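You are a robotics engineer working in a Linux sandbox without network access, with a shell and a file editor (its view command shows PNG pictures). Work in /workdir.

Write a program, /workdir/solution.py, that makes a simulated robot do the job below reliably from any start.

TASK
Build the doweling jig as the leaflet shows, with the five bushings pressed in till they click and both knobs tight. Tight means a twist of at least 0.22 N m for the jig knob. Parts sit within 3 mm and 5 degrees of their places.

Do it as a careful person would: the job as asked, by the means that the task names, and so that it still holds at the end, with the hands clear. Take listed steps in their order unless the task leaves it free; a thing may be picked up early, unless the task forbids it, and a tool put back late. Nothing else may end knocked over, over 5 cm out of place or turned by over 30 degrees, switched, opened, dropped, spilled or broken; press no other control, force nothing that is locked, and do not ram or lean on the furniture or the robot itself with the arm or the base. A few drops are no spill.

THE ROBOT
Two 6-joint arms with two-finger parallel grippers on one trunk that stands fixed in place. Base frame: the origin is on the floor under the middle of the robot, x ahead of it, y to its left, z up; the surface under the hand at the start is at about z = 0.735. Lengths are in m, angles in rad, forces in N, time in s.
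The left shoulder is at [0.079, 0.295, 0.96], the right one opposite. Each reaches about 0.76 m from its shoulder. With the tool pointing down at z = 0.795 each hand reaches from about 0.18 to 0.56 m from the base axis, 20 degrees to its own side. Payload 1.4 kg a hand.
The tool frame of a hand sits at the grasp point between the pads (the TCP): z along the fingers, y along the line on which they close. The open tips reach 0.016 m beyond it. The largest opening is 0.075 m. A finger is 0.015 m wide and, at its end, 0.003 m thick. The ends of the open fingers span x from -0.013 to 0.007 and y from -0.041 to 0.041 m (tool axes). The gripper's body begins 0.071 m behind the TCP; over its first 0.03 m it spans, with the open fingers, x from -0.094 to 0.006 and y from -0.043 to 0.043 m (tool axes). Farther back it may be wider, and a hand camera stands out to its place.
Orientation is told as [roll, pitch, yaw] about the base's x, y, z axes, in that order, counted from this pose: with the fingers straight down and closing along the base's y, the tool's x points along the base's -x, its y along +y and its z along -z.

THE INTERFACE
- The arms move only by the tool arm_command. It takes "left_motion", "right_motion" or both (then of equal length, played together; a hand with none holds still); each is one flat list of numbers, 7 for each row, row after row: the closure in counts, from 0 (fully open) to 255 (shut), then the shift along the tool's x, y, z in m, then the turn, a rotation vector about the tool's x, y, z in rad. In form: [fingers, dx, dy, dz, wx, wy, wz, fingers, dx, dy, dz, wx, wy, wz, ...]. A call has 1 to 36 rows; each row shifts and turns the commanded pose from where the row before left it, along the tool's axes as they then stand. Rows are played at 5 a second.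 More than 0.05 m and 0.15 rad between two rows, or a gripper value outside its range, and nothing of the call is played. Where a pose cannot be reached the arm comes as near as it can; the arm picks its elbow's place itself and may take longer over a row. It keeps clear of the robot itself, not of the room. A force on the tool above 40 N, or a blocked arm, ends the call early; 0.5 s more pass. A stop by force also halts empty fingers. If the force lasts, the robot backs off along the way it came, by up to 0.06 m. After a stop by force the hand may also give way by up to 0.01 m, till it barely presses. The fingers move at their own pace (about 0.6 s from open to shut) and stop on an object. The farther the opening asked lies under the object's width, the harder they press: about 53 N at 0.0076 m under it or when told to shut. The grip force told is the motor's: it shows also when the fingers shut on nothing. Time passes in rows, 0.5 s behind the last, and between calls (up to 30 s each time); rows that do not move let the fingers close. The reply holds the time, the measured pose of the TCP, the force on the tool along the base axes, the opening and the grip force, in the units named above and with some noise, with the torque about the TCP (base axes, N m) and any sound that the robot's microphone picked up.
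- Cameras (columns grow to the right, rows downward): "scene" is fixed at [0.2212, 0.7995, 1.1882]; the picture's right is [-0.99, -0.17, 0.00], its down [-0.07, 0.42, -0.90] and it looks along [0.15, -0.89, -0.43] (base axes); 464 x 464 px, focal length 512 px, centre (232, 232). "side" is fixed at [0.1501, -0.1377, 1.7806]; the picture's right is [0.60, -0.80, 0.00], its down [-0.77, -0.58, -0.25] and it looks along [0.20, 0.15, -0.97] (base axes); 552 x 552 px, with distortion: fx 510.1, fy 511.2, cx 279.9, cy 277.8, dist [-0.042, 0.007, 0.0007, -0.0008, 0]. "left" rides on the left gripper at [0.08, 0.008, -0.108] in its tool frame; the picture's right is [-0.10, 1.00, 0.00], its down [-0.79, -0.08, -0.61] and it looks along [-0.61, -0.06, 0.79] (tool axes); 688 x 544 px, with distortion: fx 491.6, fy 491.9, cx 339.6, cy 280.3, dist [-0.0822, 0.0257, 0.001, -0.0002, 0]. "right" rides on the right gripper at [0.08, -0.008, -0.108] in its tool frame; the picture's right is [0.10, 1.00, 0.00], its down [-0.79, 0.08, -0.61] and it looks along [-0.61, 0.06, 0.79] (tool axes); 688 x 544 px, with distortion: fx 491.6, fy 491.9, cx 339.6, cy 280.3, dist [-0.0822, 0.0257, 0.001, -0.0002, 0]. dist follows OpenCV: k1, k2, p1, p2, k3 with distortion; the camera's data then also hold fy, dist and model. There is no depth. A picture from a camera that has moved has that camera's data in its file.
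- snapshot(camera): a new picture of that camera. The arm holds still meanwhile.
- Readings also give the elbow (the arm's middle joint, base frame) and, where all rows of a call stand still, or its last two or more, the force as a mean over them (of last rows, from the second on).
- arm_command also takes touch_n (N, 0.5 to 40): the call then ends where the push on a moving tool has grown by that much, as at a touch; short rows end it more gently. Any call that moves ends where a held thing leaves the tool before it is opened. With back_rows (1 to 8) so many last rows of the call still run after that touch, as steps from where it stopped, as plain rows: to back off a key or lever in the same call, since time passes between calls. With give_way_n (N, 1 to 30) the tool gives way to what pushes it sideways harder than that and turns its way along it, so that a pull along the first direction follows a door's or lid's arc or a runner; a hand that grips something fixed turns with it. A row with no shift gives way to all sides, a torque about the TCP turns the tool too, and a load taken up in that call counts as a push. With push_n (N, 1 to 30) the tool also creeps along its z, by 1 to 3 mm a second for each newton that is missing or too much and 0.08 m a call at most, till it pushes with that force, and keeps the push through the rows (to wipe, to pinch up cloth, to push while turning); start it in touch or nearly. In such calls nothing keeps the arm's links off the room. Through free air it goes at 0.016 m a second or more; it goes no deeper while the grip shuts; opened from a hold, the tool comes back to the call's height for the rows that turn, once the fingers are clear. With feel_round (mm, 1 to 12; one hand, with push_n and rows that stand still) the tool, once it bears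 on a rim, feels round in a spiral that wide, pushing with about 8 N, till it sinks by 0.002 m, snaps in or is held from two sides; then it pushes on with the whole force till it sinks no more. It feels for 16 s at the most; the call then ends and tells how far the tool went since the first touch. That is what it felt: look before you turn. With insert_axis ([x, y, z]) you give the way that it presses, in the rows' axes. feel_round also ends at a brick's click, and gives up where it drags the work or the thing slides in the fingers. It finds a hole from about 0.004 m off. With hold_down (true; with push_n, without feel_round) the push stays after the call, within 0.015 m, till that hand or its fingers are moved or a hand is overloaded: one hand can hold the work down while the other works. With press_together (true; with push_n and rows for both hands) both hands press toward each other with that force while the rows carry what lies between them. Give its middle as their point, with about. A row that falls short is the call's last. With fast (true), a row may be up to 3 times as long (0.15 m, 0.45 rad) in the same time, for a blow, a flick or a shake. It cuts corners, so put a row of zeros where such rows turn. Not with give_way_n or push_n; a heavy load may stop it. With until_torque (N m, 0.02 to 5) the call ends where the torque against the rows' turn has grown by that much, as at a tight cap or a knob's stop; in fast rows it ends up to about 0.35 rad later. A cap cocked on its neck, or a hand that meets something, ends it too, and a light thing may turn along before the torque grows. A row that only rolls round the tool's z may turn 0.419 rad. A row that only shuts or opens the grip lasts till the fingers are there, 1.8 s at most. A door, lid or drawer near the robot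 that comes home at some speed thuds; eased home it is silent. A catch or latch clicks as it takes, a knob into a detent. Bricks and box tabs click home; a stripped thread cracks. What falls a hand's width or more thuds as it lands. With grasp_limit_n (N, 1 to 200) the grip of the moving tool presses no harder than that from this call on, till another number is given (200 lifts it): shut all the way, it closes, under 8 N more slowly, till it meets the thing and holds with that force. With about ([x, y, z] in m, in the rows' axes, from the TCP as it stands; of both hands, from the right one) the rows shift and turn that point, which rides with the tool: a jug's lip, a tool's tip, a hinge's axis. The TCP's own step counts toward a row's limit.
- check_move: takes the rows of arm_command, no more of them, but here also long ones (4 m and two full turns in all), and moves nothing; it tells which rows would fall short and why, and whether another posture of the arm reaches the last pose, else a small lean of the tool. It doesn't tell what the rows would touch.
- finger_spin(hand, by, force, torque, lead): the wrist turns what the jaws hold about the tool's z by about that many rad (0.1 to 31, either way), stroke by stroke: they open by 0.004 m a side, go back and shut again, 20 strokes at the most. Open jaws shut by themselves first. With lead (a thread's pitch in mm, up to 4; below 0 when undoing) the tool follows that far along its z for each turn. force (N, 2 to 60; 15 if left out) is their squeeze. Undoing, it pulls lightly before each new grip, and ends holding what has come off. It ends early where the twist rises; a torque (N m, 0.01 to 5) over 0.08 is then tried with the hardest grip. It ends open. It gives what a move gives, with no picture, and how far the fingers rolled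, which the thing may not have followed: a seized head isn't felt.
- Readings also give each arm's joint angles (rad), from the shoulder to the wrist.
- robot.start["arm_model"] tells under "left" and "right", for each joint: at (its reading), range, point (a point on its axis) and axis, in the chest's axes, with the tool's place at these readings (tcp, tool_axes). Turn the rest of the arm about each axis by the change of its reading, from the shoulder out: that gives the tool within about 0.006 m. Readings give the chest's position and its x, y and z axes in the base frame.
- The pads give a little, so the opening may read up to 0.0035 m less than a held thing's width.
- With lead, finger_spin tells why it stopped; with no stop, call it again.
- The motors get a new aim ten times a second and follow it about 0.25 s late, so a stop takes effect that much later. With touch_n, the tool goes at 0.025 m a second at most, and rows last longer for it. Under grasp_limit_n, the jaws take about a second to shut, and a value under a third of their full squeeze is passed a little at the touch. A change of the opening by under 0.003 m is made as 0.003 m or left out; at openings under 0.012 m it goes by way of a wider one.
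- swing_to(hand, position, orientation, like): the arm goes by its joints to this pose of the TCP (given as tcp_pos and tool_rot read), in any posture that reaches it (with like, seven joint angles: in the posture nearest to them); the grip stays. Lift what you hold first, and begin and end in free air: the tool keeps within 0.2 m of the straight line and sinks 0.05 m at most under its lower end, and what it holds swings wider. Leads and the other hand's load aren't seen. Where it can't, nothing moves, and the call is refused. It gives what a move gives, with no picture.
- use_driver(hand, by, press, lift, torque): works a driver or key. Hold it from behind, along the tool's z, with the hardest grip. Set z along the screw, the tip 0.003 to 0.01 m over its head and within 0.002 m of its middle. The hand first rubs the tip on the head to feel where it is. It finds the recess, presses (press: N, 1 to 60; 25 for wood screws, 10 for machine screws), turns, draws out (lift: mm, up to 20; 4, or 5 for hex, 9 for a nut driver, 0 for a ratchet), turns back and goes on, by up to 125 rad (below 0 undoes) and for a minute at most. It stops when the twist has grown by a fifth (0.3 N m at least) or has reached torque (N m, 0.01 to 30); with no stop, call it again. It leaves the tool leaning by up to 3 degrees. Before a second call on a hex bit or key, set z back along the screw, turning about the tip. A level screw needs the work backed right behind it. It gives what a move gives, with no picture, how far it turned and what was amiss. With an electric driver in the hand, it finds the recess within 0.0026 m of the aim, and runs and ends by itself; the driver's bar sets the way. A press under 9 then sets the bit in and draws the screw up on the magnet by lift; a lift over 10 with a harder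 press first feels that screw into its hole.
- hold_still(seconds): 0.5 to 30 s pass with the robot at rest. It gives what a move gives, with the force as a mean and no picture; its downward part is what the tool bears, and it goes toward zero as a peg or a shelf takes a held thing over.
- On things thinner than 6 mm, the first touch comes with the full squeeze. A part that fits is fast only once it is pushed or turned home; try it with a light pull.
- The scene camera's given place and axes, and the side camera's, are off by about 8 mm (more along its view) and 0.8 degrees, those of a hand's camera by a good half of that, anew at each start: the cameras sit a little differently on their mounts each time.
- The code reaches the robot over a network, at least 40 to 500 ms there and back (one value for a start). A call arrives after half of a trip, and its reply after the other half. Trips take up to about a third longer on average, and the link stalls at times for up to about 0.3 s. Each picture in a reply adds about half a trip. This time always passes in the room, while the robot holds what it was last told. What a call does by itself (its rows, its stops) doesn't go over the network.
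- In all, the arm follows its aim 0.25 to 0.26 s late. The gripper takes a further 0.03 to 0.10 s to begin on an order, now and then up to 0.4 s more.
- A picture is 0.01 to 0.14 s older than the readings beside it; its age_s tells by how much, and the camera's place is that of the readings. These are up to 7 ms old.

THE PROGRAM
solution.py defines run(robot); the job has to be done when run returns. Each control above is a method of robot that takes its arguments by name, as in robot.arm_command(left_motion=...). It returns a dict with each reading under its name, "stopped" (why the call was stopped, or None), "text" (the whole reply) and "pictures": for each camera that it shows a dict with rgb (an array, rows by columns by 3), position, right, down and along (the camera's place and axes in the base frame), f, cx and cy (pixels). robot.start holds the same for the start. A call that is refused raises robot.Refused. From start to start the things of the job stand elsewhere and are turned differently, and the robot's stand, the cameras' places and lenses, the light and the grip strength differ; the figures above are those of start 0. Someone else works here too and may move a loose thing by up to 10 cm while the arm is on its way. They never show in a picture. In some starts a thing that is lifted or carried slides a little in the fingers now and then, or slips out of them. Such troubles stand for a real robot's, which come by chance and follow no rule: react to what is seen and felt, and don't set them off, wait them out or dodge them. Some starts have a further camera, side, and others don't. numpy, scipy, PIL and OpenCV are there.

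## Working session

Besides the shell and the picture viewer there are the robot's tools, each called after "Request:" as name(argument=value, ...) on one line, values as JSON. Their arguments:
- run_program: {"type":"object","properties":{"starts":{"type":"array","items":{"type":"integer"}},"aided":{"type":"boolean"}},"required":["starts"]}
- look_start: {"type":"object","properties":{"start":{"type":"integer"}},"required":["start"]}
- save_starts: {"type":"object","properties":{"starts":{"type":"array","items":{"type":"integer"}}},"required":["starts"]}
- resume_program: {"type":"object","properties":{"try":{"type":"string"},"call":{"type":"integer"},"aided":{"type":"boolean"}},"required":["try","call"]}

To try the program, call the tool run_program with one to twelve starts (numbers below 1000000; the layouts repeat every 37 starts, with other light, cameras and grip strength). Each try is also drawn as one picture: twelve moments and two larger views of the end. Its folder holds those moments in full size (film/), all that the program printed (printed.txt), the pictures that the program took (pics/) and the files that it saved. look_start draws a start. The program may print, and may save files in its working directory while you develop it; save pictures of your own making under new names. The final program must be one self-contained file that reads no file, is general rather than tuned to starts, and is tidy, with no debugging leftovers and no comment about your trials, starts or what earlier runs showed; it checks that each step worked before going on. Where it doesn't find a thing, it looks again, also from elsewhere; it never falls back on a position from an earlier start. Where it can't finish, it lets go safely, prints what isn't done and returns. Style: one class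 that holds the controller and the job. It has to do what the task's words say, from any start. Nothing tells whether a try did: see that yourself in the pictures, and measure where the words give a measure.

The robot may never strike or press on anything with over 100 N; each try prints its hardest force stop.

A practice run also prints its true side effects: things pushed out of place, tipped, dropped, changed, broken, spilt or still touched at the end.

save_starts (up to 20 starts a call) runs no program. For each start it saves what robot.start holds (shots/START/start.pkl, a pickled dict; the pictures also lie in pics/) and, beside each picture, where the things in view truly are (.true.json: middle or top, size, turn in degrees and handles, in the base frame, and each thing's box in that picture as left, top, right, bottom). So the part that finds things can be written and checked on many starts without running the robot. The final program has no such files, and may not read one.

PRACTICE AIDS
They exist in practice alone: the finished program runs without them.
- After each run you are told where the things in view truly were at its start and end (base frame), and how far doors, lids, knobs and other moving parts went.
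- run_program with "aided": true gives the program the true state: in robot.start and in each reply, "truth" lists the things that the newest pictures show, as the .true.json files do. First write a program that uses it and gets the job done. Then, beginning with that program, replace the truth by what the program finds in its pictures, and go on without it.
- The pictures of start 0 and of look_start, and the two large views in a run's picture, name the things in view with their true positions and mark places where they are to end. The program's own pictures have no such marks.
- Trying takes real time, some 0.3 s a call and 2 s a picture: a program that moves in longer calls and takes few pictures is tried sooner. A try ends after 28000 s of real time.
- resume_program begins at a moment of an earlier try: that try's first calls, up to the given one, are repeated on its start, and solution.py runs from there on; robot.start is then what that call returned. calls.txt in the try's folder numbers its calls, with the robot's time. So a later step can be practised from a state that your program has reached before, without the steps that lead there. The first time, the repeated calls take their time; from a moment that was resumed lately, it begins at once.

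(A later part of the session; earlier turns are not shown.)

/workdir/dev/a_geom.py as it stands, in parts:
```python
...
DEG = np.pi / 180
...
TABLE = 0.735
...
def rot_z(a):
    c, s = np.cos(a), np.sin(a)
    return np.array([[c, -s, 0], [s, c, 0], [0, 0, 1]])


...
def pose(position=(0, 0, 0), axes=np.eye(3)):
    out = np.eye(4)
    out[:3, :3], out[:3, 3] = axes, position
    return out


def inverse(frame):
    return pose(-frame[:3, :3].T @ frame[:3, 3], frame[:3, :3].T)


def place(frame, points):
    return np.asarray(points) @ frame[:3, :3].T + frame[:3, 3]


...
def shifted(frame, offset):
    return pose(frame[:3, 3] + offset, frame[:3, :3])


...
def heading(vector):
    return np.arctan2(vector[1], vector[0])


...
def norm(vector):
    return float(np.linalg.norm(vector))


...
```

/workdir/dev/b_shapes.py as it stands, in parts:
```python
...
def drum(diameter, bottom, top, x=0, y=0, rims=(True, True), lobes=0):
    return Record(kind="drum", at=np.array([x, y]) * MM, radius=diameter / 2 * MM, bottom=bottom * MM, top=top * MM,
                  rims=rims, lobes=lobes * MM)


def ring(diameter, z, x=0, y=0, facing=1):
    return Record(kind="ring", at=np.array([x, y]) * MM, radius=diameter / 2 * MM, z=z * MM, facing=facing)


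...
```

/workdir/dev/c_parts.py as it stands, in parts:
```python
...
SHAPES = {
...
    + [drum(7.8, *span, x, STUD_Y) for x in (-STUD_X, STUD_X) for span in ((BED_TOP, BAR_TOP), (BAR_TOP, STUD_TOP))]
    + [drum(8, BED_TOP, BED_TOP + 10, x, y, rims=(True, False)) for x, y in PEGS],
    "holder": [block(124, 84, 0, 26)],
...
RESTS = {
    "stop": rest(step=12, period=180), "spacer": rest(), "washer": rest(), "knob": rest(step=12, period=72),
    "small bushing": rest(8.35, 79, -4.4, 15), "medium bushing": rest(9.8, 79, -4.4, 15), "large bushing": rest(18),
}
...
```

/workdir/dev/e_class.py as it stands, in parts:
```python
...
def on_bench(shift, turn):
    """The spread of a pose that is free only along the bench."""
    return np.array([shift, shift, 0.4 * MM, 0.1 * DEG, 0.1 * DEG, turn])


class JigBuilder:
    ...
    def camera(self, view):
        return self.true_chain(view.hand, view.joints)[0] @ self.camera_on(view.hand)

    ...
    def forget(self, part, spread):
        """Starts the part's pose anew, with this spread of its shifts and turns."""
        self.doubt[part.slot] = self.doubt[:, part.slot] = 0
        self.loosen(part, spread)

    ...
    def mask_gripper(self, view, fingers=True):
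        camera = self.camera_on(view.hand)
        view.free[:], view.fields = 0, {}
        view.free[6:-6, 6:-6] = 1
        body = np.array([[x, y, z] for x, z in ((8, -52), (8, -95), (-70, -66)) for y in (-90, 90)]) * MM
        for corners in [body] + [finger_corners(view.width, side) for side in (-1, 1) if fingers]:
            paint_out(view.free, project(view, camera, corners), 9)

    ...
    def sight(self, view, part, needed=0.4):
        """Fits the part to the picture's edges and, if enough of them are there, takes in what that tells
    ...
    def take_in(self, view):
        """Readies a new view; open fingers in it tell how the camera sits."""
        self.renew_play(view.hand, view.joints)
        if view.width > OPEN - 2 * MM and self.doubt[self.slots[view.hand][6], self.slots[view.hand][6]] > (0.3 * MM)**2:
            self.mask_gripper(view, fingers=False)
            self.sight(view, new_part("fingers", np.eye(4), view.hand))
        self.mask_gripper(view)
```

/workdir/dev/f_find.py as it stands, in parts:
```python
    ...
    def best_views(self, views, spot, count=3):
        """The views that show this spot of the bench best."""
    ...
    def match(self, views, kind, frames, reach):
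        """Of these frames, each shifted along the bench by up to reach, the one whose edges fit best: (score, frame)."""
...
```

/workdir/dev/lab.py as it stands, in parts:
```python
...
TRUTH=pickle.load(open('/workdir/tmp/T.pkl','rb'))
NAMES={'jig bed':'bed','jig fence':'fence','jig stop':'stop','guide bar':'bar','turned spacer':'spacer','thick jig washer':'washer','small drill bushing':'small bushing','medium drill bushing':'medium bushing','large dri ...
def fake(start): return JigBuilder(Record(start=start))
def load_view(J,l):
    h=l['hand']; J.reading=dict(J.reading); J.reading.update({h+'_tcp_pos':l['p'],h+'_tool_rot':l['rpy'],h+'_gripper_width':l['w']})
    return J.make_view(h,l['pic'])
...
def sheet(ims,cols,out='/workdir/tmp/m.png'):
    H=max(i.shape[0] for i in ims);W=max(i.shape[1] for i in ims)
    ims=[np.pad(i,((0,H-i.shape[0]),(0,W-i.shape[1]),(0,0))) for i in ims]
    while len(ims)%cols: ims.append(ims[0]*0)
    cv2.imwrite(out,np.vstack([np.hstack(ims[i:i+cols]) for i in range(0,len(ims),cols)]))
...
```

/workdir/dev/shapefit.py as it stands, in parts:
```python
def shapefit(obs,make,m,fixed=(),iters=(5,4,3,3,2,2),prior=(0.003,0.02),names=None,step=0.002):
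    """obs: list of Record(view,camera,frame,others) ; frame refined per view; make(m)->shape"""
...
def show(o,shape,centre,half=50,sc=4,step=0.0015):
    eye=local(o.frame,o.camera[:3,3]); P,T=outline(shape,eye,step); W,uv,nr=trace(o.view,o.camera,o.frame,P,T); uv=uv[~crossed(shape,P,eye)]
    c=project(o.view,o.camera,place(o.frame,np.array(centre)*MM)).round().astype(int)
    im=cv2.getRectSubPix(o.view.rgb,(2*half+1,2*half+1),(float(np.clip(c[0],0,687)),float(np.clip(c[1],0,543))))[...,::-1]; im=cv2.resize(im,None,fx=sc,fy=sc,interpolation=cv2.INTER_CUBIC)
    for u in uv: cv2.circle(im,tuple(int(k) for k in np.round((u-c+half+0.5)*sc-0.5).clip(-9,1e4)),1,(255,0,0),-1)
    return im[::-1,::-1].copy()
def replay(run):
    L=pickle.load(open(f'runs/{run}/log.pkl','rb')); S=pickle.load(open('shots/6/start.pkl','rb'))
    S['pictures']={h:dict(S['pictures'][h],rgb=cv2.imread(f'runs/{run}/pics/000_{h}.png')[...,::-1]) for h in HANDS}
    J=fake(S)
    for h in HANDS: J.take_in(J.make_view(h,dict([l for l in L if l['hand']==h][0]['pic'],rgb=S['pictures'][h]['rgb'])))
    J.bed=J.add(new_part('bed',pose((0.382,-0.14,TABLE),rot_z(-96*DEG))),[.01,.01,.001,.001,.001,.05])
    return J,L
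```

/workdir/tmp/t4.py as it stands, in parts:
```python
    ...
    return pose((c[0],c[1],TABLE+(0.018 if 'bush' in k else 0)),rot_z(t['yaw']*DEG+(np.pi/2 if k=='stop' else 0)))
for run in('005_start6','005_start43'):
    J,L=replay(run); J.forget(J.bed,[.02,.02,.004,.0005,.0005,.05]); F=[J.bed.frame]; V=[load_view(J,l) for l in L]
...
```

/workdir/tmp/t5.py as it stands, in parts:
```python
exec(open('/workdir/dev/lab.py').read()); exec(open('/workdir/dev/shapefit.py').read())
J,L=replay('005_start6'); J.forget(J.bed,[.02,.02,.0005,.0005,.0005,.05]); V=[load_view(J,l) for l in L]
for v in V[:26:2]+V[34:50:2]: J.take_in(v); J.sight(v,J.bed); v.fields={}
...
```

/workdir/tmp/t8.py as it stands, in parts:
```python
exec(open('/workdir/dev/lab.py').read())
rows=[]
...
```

```bash
cd /workdir; cat > tmp/t10.py <<'E'
exec(open('/workdir/dev/lab.py').read()); exec(open('/workdir/dev/shapefit.py').read())
ims=[]; OBS={}
for run in('005_start6','005_start43'):
    J,L=replay(run); J.forget(J.bed,on_bench(.02,.05)); V=[load_view(J,l) for l in L]
    for v in V[:26:2]+V[34:50:2]: J.take_in(v); J.sight(v,J.bed); v.fields={}
    G=J.bed.frame@inverse(pose((0.382,-0.14,TABLE),rot_z(-96.4*DEG)))
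    for v in V: J.mask_gripper(v)
    for t in TRUTH[6]:
        k=NAMES.get(t['name'])
        if k in('small bushing','medium bushing'):
            c=place(G,t['centre']); vs=J.best_views(V,c,4)
            if not vs: continue
            m,f=J.match(vs[:1],k,[shifted(f,(*c[:2],0)) for f in RESTS[k]],0.006); print(k,round(m,2),t['yaw'],round(heading(f[:3,2])/DEG),[round(norm(J.camera(v)[:3,3]-c),2) for v in vs])
            for v in vs[:3]:
                m,f2=J.match([v],k,[f],0.004)
                if m>0.15: OBS.setdefault(k,[]).append(Record(view=v,camera=J.camera(v),frame=f2,others=[],d=norm(J.camera(v)[:3,3]-c)))
            for v in V: v.fields={}
for k,ob in OBS.items():
    ob.sort(key=lambda o:o.d)
    for o in ob[:5]: ims+=[show(o,SHAPES[k],(0,0,-4),40,4)]
    for o in ob[:5]: ims+=[show(o,[ring(1,0),ring(1,0,facing=-1),drum(.1,0,.1)],(0,0,-4),40,4)]
sheet(ims,5)
E
python3 tmp/t10.py
```

```text
small bushing 0.5 -41.0 135 [0.2, 0.23, 0.27, 0.37]
medium bushing 0.35 132.0 -45 [0.27, 0.31, 0.17]
medium bushing 0.04 79.0 0 [0.26, 0.24, 0.27, 0.26]
small bushing 0.35 22.0 -150 [0.17, 0.36, 0.2]
small bushing 0.4 -41.0 135 [0.21, 0.19]
medium bushing 0.38 132.0 -45 [0.15]
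medium bushing 0.27 79.0 -105 [0.18, 0.21, 0.2, 0.49]
small bushing 0.18 22.0 -150 [0.51, 0.57, 0.56, 0.54]
```

View /workdir/tmp/m.png

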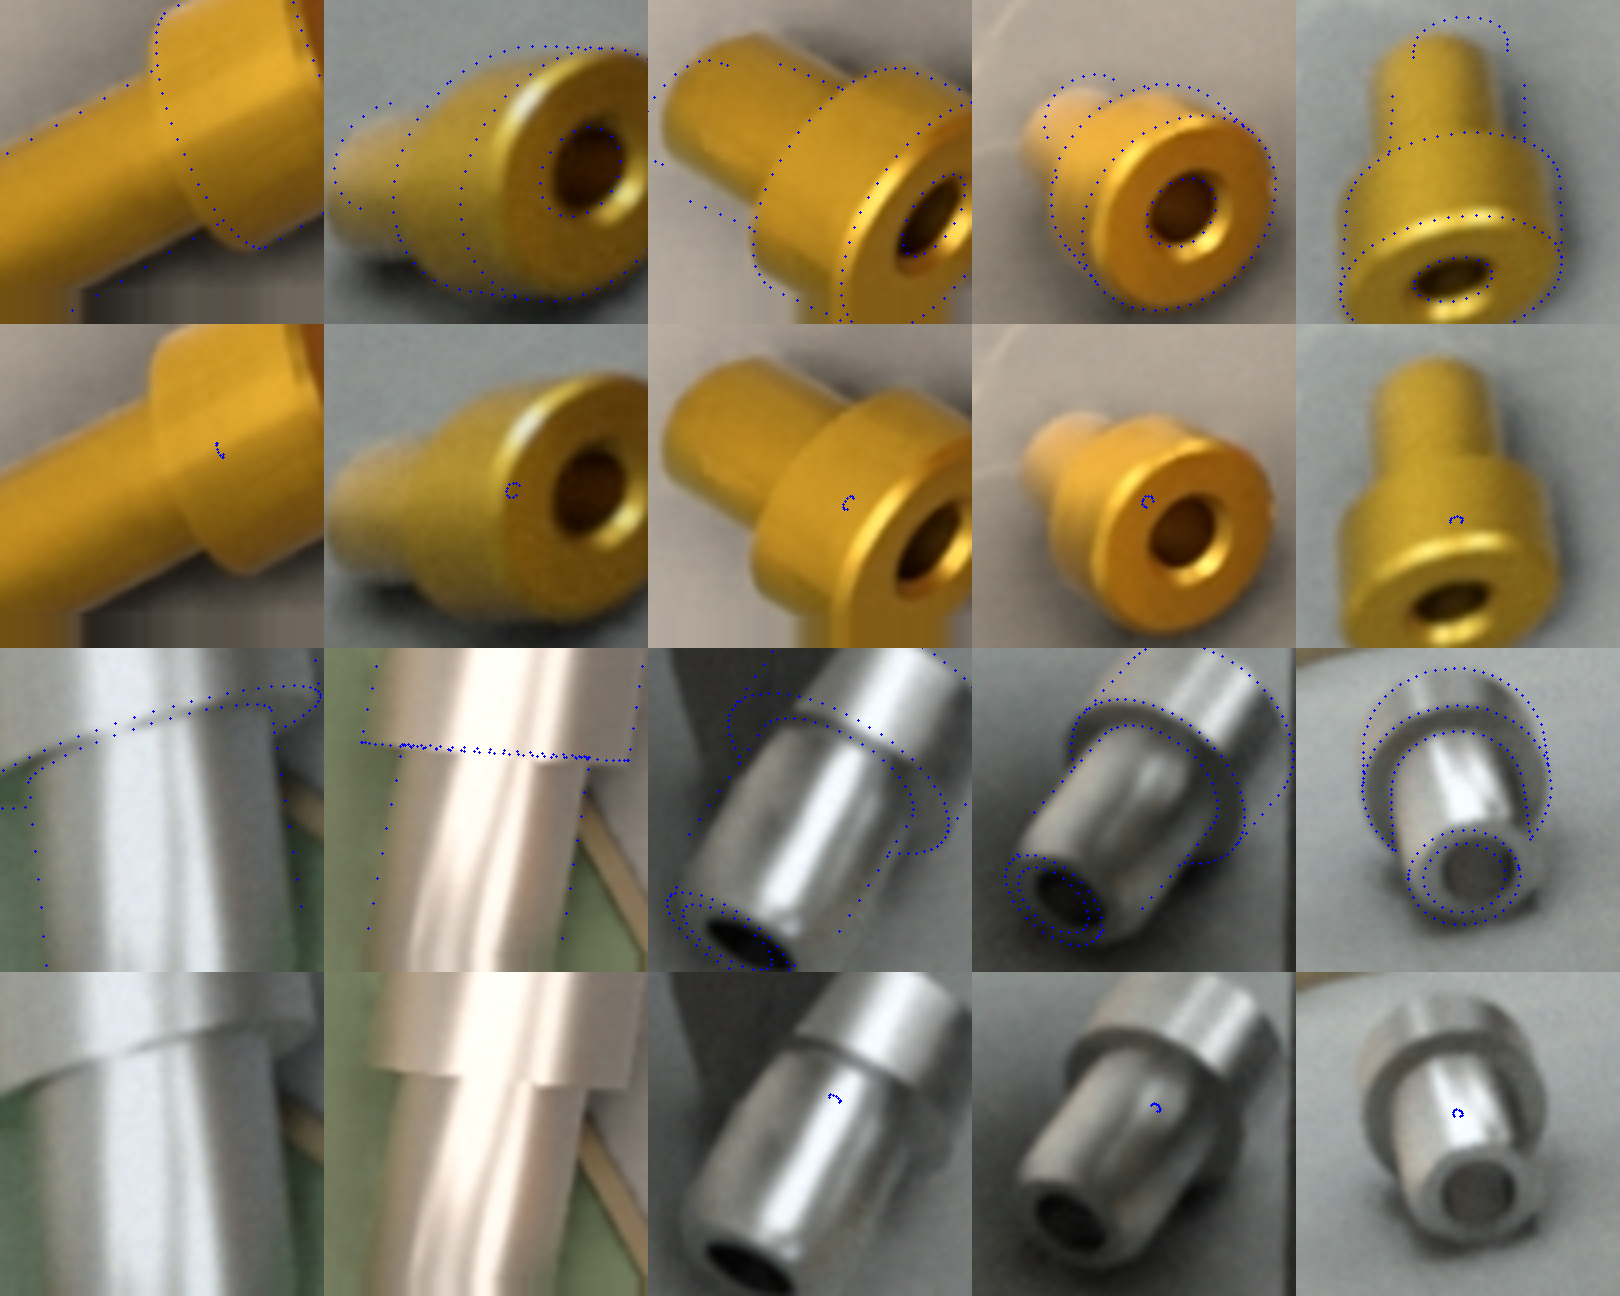

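```bash
cd /workdir; ls; ls dev; wc -l dev/*.py; cat dev/a_geom.py dev/b_shapes.py dev/c_parts.py
```

```text
__pycache__
dev
mk.sh
mont.py
pics
runs
shots
solution.py
start0
tmp
a_geom.py
b_shapes.py
base.py
c_parts.py
d_image.py
e1.py
e2.py
e3.py
e_class.py
f_find.py
g_move.py
lab.py
shapefit.py
vis0.py
x_survey.py
z_dev.py
  156 dev/a_geom.py
  101 dev/b_shapes.py
   72 dev/base.py
   67 dev/c_parts.py
  131 dev/d_image.py
   15 dev/e1.py
   30 dev/e2.py
   31 dev/e3.py
  214 dev/e_class.py
   95 dev/f_find.py
   39 dev/g_move.py
   45 dev/lab.py
   40 dev/shapefit.py
  102 dev/vis0.py
   14 dev/x_survey.py
   17 dev/z_dev.py
 1169 total
from types import SimpleNamespace as Record

import cv2
import numpy as np
from scipy.spatial.transform import Rotation

MM = 1e-3
DEG = np.pi / 180
UP = np.array([0.0, 0.0, 1.0])
TABLE = 0.735
HANDS = ("left", "right")
SIDE = {"left": 1.0, "right": -1.0}

# ---------------------------------------------------------------- poses (4 x 4)


def rot_x(a):
    c, s = np.cos(a), np.sin(a)
    return np.array([[1, 0, 0], [0, c, -s], [0, s, c]])


def rot_y(a):
    c, s = np.cos(a), np.sin(a)
    return np.array([[c, 0, s], [0, 1, 0], [-s, 0, c]])


def rot_z(a):
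    c, s = np.cos(a), np.sin(a)
    return np.array([[c, -s, 0], [s, c, 0], [0, 0, 1]])


def rot(vector):
    return cv2.Rodrigues(np.asarray(vector, float))[0]


def rot_vector(matrix):
    return Rotation.from_matrix(matrix).as_rotvec()


def pose(position=(0, 0, 0), axes=np.eye(3)):
    out = np.eye(4)
    out[:3, :3], out[:3, 3] = axes, position
    return out


def inverse(frame):
    return pose(-frame[:3, :3].T @ frame[:3, 3], frame[:3, :3].T)


def place(frame, points):
    return np.asarray(points) @ frame[:3, :3].T + frame[:3, 3]


def local(frame, points):
    return (np.asarray(points) - frame[:3, 3]) @ frame[:3, :3]


def shifted(frame, offset):
    return pose(frame[:3, 3] + offset, frame[:3, :3])


def twisted(frame, twist):
    """The frame shifted by twist[:3] and turned about its own origin by twist[3:]."""
    return pose(frame[:3, 3] + twist[:3], rot(twist[3:]) @ frame[:3, :3])


def twist_between(a, b):
    return np.r_[b[:3, 3] - a[:3, 3], rot_vector(b[:3, :3] @ a[:3, :3].T)]


def heading(vector):
    return np.arctan2(vector[1], vector[0])


def wrap(angle, period=2 * np.pi):
    return (angle + period / 2) % period - period / 2


def norm(vector):
    return float(np.linalg.norm(vector))


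# ---------------------------------------------------------------- the arms

DOWN = np.diag([-1.0, 1.0, -1.0])
LINKS = np.array([[20, 0, 0], [0, 0, 264], [245, 0, 60], [0, 0, -74], [0, 0, 0], [-44, 0, -166.3]]) * MM
JOINT_LOW = np.array([-2.5, -1.535, -1.535, -3.106, -1.535, -2.059])
JOINT_HIGH = np.array([2.5, 2.059, 1.483, -0.035, 1.535, 2.059])
FOREARM, ELBOW_BEND = np.hypot(0.245, 0.06), np.arctan2(0.245, 0.06)


def shoulder(hand):
    return np.array([0.06, 0.3 * SIDE[hand], 0.96])


def chain(hand, joints, trunk=np.eye(4)):
    """The tool's pose, and a point on and the direction of each joint's axis."""
    at, axes, points, directions = place(trunk, shoulder(hand)), trunk[:3, :3], [], []
    for turn, axis, angle, link in zip((rot_z, rot_y, rot_y, rot_y, rot_x, rot_z), (2, 1, 1, 1, 0, 2), joints, LINKS):
        axes = axes @ turn(angle)
        points.append(at)
        directions.append(axes[:, axis])
        at = at + axes @ link
    return pose(at, axes @ DOWN), np.array(points), np.array(directions)


def solve_joints(hand, tool):
    """Elbow-up joint angles for a tool pose; past its reach the arm is stretched out."""
    axes = tool[:3, :3] @ DOWN
    wrist = tool[:3, 3] - axes @ LINKS[5] - shoulder(hand)
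    swing = heading(wrist)
    rest = rot_z(-swing) @ axes
    pitch = np.arctan2(rest[0, 2], rest[2, 2])
    x, _, z = rot_z(-swing) @ wrist - LINKS[0] - rot_y(pitch) @ LINKS[3]
    upper = LINKS[1, 2]
    bend = np.arccos(np.clip((x * x + z * z - upper**2 - FOREARM**2) / (2 * upper * FOREARM), -1, 1))
    lift = np.arctan2(x, z) - np.arctan2(FOREARM * np.sin(bend), upper + FOREARM * np.cos(bend))
    elbow = bend - ELBOW_BEND
    return np.array([swing, lift, elbow, pitch - lift - elbow,
                     np.arcsin(np.clip(-rest[1, 2], -1, 1)), np.arctan2(rest[1, 0], rest[1, 1])])


def joint_margin(joints):
    """How far (rad) the posture is from a joint's end or a stretched elbow."""
    return min((joints - JOINT_LOW).min(), (JOINT_HIGH - joints).min(), 0.5 * (joints[2] + ELBOW_BEND - 0.25))


# An arm's calibration: 6 joint zero errors, the camera's shift and turn on its mount, 5 gains for the sag
# of the joints under the arm's weight, the play that the 6 joints have taken up, and the trunk's shift and lean.
MOUNT, PLAY, TRUNK = slice(6, 12), slice(17, 23), slice(23, 29)
JOINT_PLAY = np.array([0.15, 0.08, 0.1, 0.2, 0.2, 0.25]) * DEG
CALIBRATION_MEAN = np.r_[np.zeros(12), np.array([0.04, 0.2, 0.25, 0.25, 0.3]) * DEG, np.zeros(12)]
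CALIBRATION_SPREAD = np.r_[np.full(6, 2.2 * DEG), np.full(3, 5.5 * MM), np.full(3, 0.45 * DEG),
                           np.array([0.03, 0.1, 0.1, 0.2, 0.2]) * DEG, JOINT_PLAY,
                           np.full(3, 0.8 * MM), np.full(3, 0.15 * DEG)]
SHARED_SPREAD = np.r_[np.zeros(TRUNK.start + 2), 3 * MM, 1.2 * DEG, 1.2 * DEG, 0]
CHEST = pose((0, 0, 0.96))


def error_basis(hand, joints):
    """The matrix that turns a calibration into the joints' errors in this posture."""
    tool, points, directions = chain(hand, joints)
    weights = ((points[1] + points[2]) / 2, 11.8), ((points[2] + points[3]) / 2, 9.8), (points[3], 4.4), \
        (points[4], 3.9), (place(tool, (-0.044, 0, -0.11)), 6.9)
    load = [sum(w * ((at[0] - points[j, 0]) * directions[j, 1] - (at[1] - points[j, 1]) * directions[j, 0])
                for at, w in weights[j - 1:]) for j in (1, 3, 4)]
    basis = np.eye(6, TRUNK.stop) + np.eye(6, TRUNK.stop, PLAY.start)
    basis[[1, 3, 4, 3, 4], 12 + np.arange(5)] = load[0], np.tanh(load[1] / 0.1), np.tanh(load[2] / 0.1), *load[1:]
    return basis


def screws(at, axes):
    """Shifts along and turns about these axes through a point, as motions (v, w) of the base frame."""
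    return np.block([[axes, np.cross(at, axes.T).T], [np.zeros((3, 3)), axes]])


# ---------------------------------------------------------------- shapes (given in mm)


def block(length, width, bottom, top):
    return Record(kind="block", low=np.array([-length / 2, -width / 2, bottom]) * MM,
                  high=np.array([length / 2, width / 2, top]) * MM)


def drum(diameter, bottom, top, x=0, y=0, rims=(True, True), lobes=0):
    return Record(kind="drum", at=np.array([x, y]) * MM, radius=diameter / 2 * MM, bottom=bottom * MM, top=top * MM,
                  rims=rims, lobes=lobes * MM)


def ring(diameter, z, x=0, y=0, facing=1):
    return Record(kind="ring", at=np.array([x, y]) * MM, radius=diameter / 2 * MM, z=z * MM, facing=facing)


def outline(shape, eye, step):
    """Points and tangents of the edges of a shape that face the eye, all in the shape's frame."""
    points, tangents = [], []

    def line(a, b):
        count = max(2, int(norm(b - a) / step))
        points.append(a + (np.arange(count)[:, None] + 0.5) / count * (b - a))
        tangents.append(np.tile((b - a) / norm(b - a), (count, 1)))

    for solid in shape:
        if solid.kind == "block":
            ends = np.array([solid.low, solid.high])
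            faces = np.array([eye < solid.low, eye > solid.high])
            for a, b, c in (0, 1, 2), (1, 2, 0), (2, 0, 1):
                for i, j in np.ndindex(2, 2):
                    if faces[i, b] or faces[j, c]:
                        edge = ends.copy()
                        edge[:, b], edge[:, c] = ends[i, b], ends[j, c]
                        line(*edge)
            continue
        angle = np.linspace(0, 2 * np.pi, max(12, int(9 * solid.radius / step)), endpoint=False)
        out, along = np.c_[np.cos(angle), np.sin(angle), 0 * angle], np.c_[-np.sin(angle), np.cos(angle), 0 * angle]
        if solid.kind == "ring":
            if (eye[2] - solid.z) * solid.facing > 0.2 * norm(eye - (*solid.at, solid.z)):
                points.append(out * solid.radius + (*solid.at, solid.z))
                tangents.append(along)
            continue
        radius = solid.radius + solid.lobes * np.cos(5 * angle)[:, None]
        along = along * radius - out * 5 * solid.lobes * np.sin(5 * angle)[:, None]
        rim, along = out * radius + (*solid.at, 0), along / np.linalg.norm(along, axis=1, keepdims=True)
        wall = (eye[0] - rim[:, 0]) * along[:, 1] > (eye[1] - rim[:, 1]) * along[:, 0]
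        for z, cap, drawn in zip((solid.bottom, solid.top), (eye[2] < solid.bottom, eye[2] > solid.top), solid.rims):
            if drawn:
                points.append(rim[wall | cap] + z * UP)
                tangents.append(along[wall | cap])
        away = eye[:2] - solid.at
        if not solid.lobes and norm(away) > 0.25 * abs(eye[2] - solid.top) + solid.radius:
            for a in heading(away) + np.array([-1, 1]) * np.arccos(solid.radius / norm(away)):
                foot = solid.at + solid.radius * np.array([np.cos(a), np.sin(a)])
                line(np.r_[foot, solid.bottom], np.r_[foot, solid.top])
    return np.vstack(points), np.vstack(tangents)


def crossed(shape, points, eye, grow=-0.4 * MM):
    """Which of the lines of sight from these points to the eye pass through the shape."""
    sight = eye - points
    sight[abs(sight) < 1e-9] = 1e-9
    hit = np.zeros(len(points), bool)
    for solid in shape:
        if solid.kind == "block":
            a, b = (solid.low - grow - points) / sight, (solid.high + grow - points) / sight
            enter, leave = np.minimum(a, b).max(1), np.maximum(a, b).min(1)
        elif solid.kind == "drum":
            a, b = (solid.bottom - grow - points[:, 2]) / sight[:, 2], (solid.top + grow - points[:, 2]) / sight[:, 2]
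            off, flat = points[:, :2] - solid.at, sight[:, :2]
            square = (flat**2).sum(1)
            middle = -(off * flat).sum(1) / square
            radius = solid.radius + grow
            if solid.lobes:
                where = off + flat * b[:, None]
                radius = radius + solid.lobes * np.cos(5 * np.arctan2(where[:, 1], where[:, 0]))
            half = np.sqrt(np.maximum(middle**2 - ((off**2).sum(1) - radius**2) / square, 0))
            enter, leave = np.maximum(np.minimum(a, b), middle - half), np.minimum(np.maximum(a, b), middle + half)
        else:
            continue
        hit |= np.minimum(leave, 1) > np.maximum(enter, 0) + 1e-7
    return hit


def distance_to(shape, points):
    """Distance from each point to the shape (negative inside)."""
    best = np.full(len(points), np.inf)
    for solid in shape:
        if solid.kind == "block":
            gap = np.maximum(solid.low - points, points - solid.high)
        elif solid.kind == "drum":
            gap = np.c_[np.hypot(*(points[:, :2] - solid.at).T) - solid.radius - solid.lobes,
                        np.maximum(solid.bottom - points[:, 2], points[:, 2] - solid.top)]
        else:
            continue
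        best = np.minimum(best, np.linalg.norm(np.maximum(gap, 0), axis=1) + np.minimum(gap.max(1), 0))
    return best


# ---------------------------------------------------------------- the jig and the gripper

BED_TOP, BAR_TOP, STUD_TOP, STUD_X, STUD_Y = 32, 92, 109, 110, -7.5
PEGS = (-55, 28.5), (55, 28.5), (-70, -1.5), (-70, -27.5)


def bushing(head, shank, bore):
    return [drum(head, 0, 9), drum(shank, -13, 0, rims=(False, True)), drum(shank - 3, -18, -16.5, rims=(True, False)),
            ring(bore, 9), ring(bore, -18, facing=-1)]


SHAPES = {
    "bed": [block(279.2, 109.1, 4.3, BED_TOP - 0.3)]
    + [drum(7.8, *span, x, STUD_Y) for x in (-STUD_X, STUD_X) for span in ((BED_TOP, BAR_TOP), (BAR_TOP, STUD_TOP))]
    + [drum(8, BED_TOP, BED_TOP + 10, x, y, rims=(True, False)) for x, y in PEGS],
    "holder": [block(124, 84, 0, 26)],
    "bar": [block(259.8, 37.9, 0, 19.9)] + [ring(d, 20, x) for x, d in
                                      ((-110, 9.1), (-62, 11.4), (-33, 14.4), (0, 17.4), (33, 14.4), (62, 11.4), (110, 9.1))],
    "fence": [block(169.7, 19.8, 0, 31.9)],
    "stop": [block(47.8, 21.8, 0, 27.8)],
    "spacer": [drum(29.9, 0, 39.9), ring(8.9, 39.9), ring(8.9, 0, facing=-1)],
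    "washer": [drum(25.9, 0, 8), ring(8.7, 8), ring(8.7, 0, facing=-1)],
    "knob": [drum(35.2, 13.3, 25.6, lobes=2.75), drum(21.5, 0, 13.3)],
    "small bushing": bushing(17, 11, 6),
    "medium bushing": bushing(20, 14, 8),
    "large bushing": bushing(23, 17, 10),
}

RADIUS = {kind: np.linalg.norm(outline(shape, UP, 0.005)[0], axis=1).max() for kind, shape in SHAPES.items()}


def rest(height=0, tip=0, centre=0, step=360, period=360):
    """Frames of a thing that lies on the bench, tipped about its y, for all its turns about the vertical."""
    lying = pose((0, 0, TABLE + height * MM), rot_y(tip * DEG))
    lying[0, 3] -= centre * MM
    return [pose(axes=rot_z(yaw * DEG)) @ lying for yaw in np.arange(0, period, step)]


RESTS = {
    "stop": rest(step=12, period=180), "spacer": rest(), "washer": rest(), "knob": rest(step=12, period=72),
    "small bushing": rest(8.35, 79, -4.4, 15), "medium bushing": rest(9.8, 79, -4.4, 15), "large bushing": rest(18),
}
PLINTH = [block(360, 860, 792, 857)]

# A finger in the tool's frame (mm): for each z, how far its back lies outside of its pad, and the x of its heel.
FINGER_Z = np.array([-56, -50, -30, -13, 0, 5, 10, 16])
FINGER_BACK = np.array([22, 21.74, 13.45, 6.4, 4.09, 3.26, 2.42, 0.38])
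FINGER_HEEL = np.array([-70, -64, -45.56, -30.1, -19.8, -15.94, -11.1, -5.35])
FINGER_FRONT, FINGER_TIP = 7, 16
OPEN = 0.075


def finger_corners(width, side):
    y = side * (width / 2 / MM + np.r_[FINGER_BACK, 0 * FINGER_Z, 0 * FINGER_Z])
    return np.c_[np.r_[np.full(2 * len(FINGER_Z), FINGER_FRONT), FINGER_HEEL], y, np.tile(FINGER_Z, 3)] * MM


def finger_edges(width):
    """Points and tangents of the edges of the open fingers that the hand's camera sees."""
    back, heel = np.linspace(13, -48, 30), np.linspace(15, -28, 22)
    lines = [np.c_[FINGER_FRONT + 0 * back, np.interp(back, FINGER_Z, FINGER_BACK), back],
             np.c_[np.interp(heel, FINGER_Z, FINGER_HEEL), np.interp(heel, [-30, -10, 5], [1.58, 0.32, 0]), heel],
             np.linspace((4, 0, FINGER_TIP), (-5, 0, FINGER_TIP), 6)]
    lines = [(line * MM + (0, width / 2, 0)) * (1, side, 1) for line in lines for side in (-1, 1)]
    return np.vstack(lines), np.vstack([np.gradient(line, axis=0) for line in lines])
```

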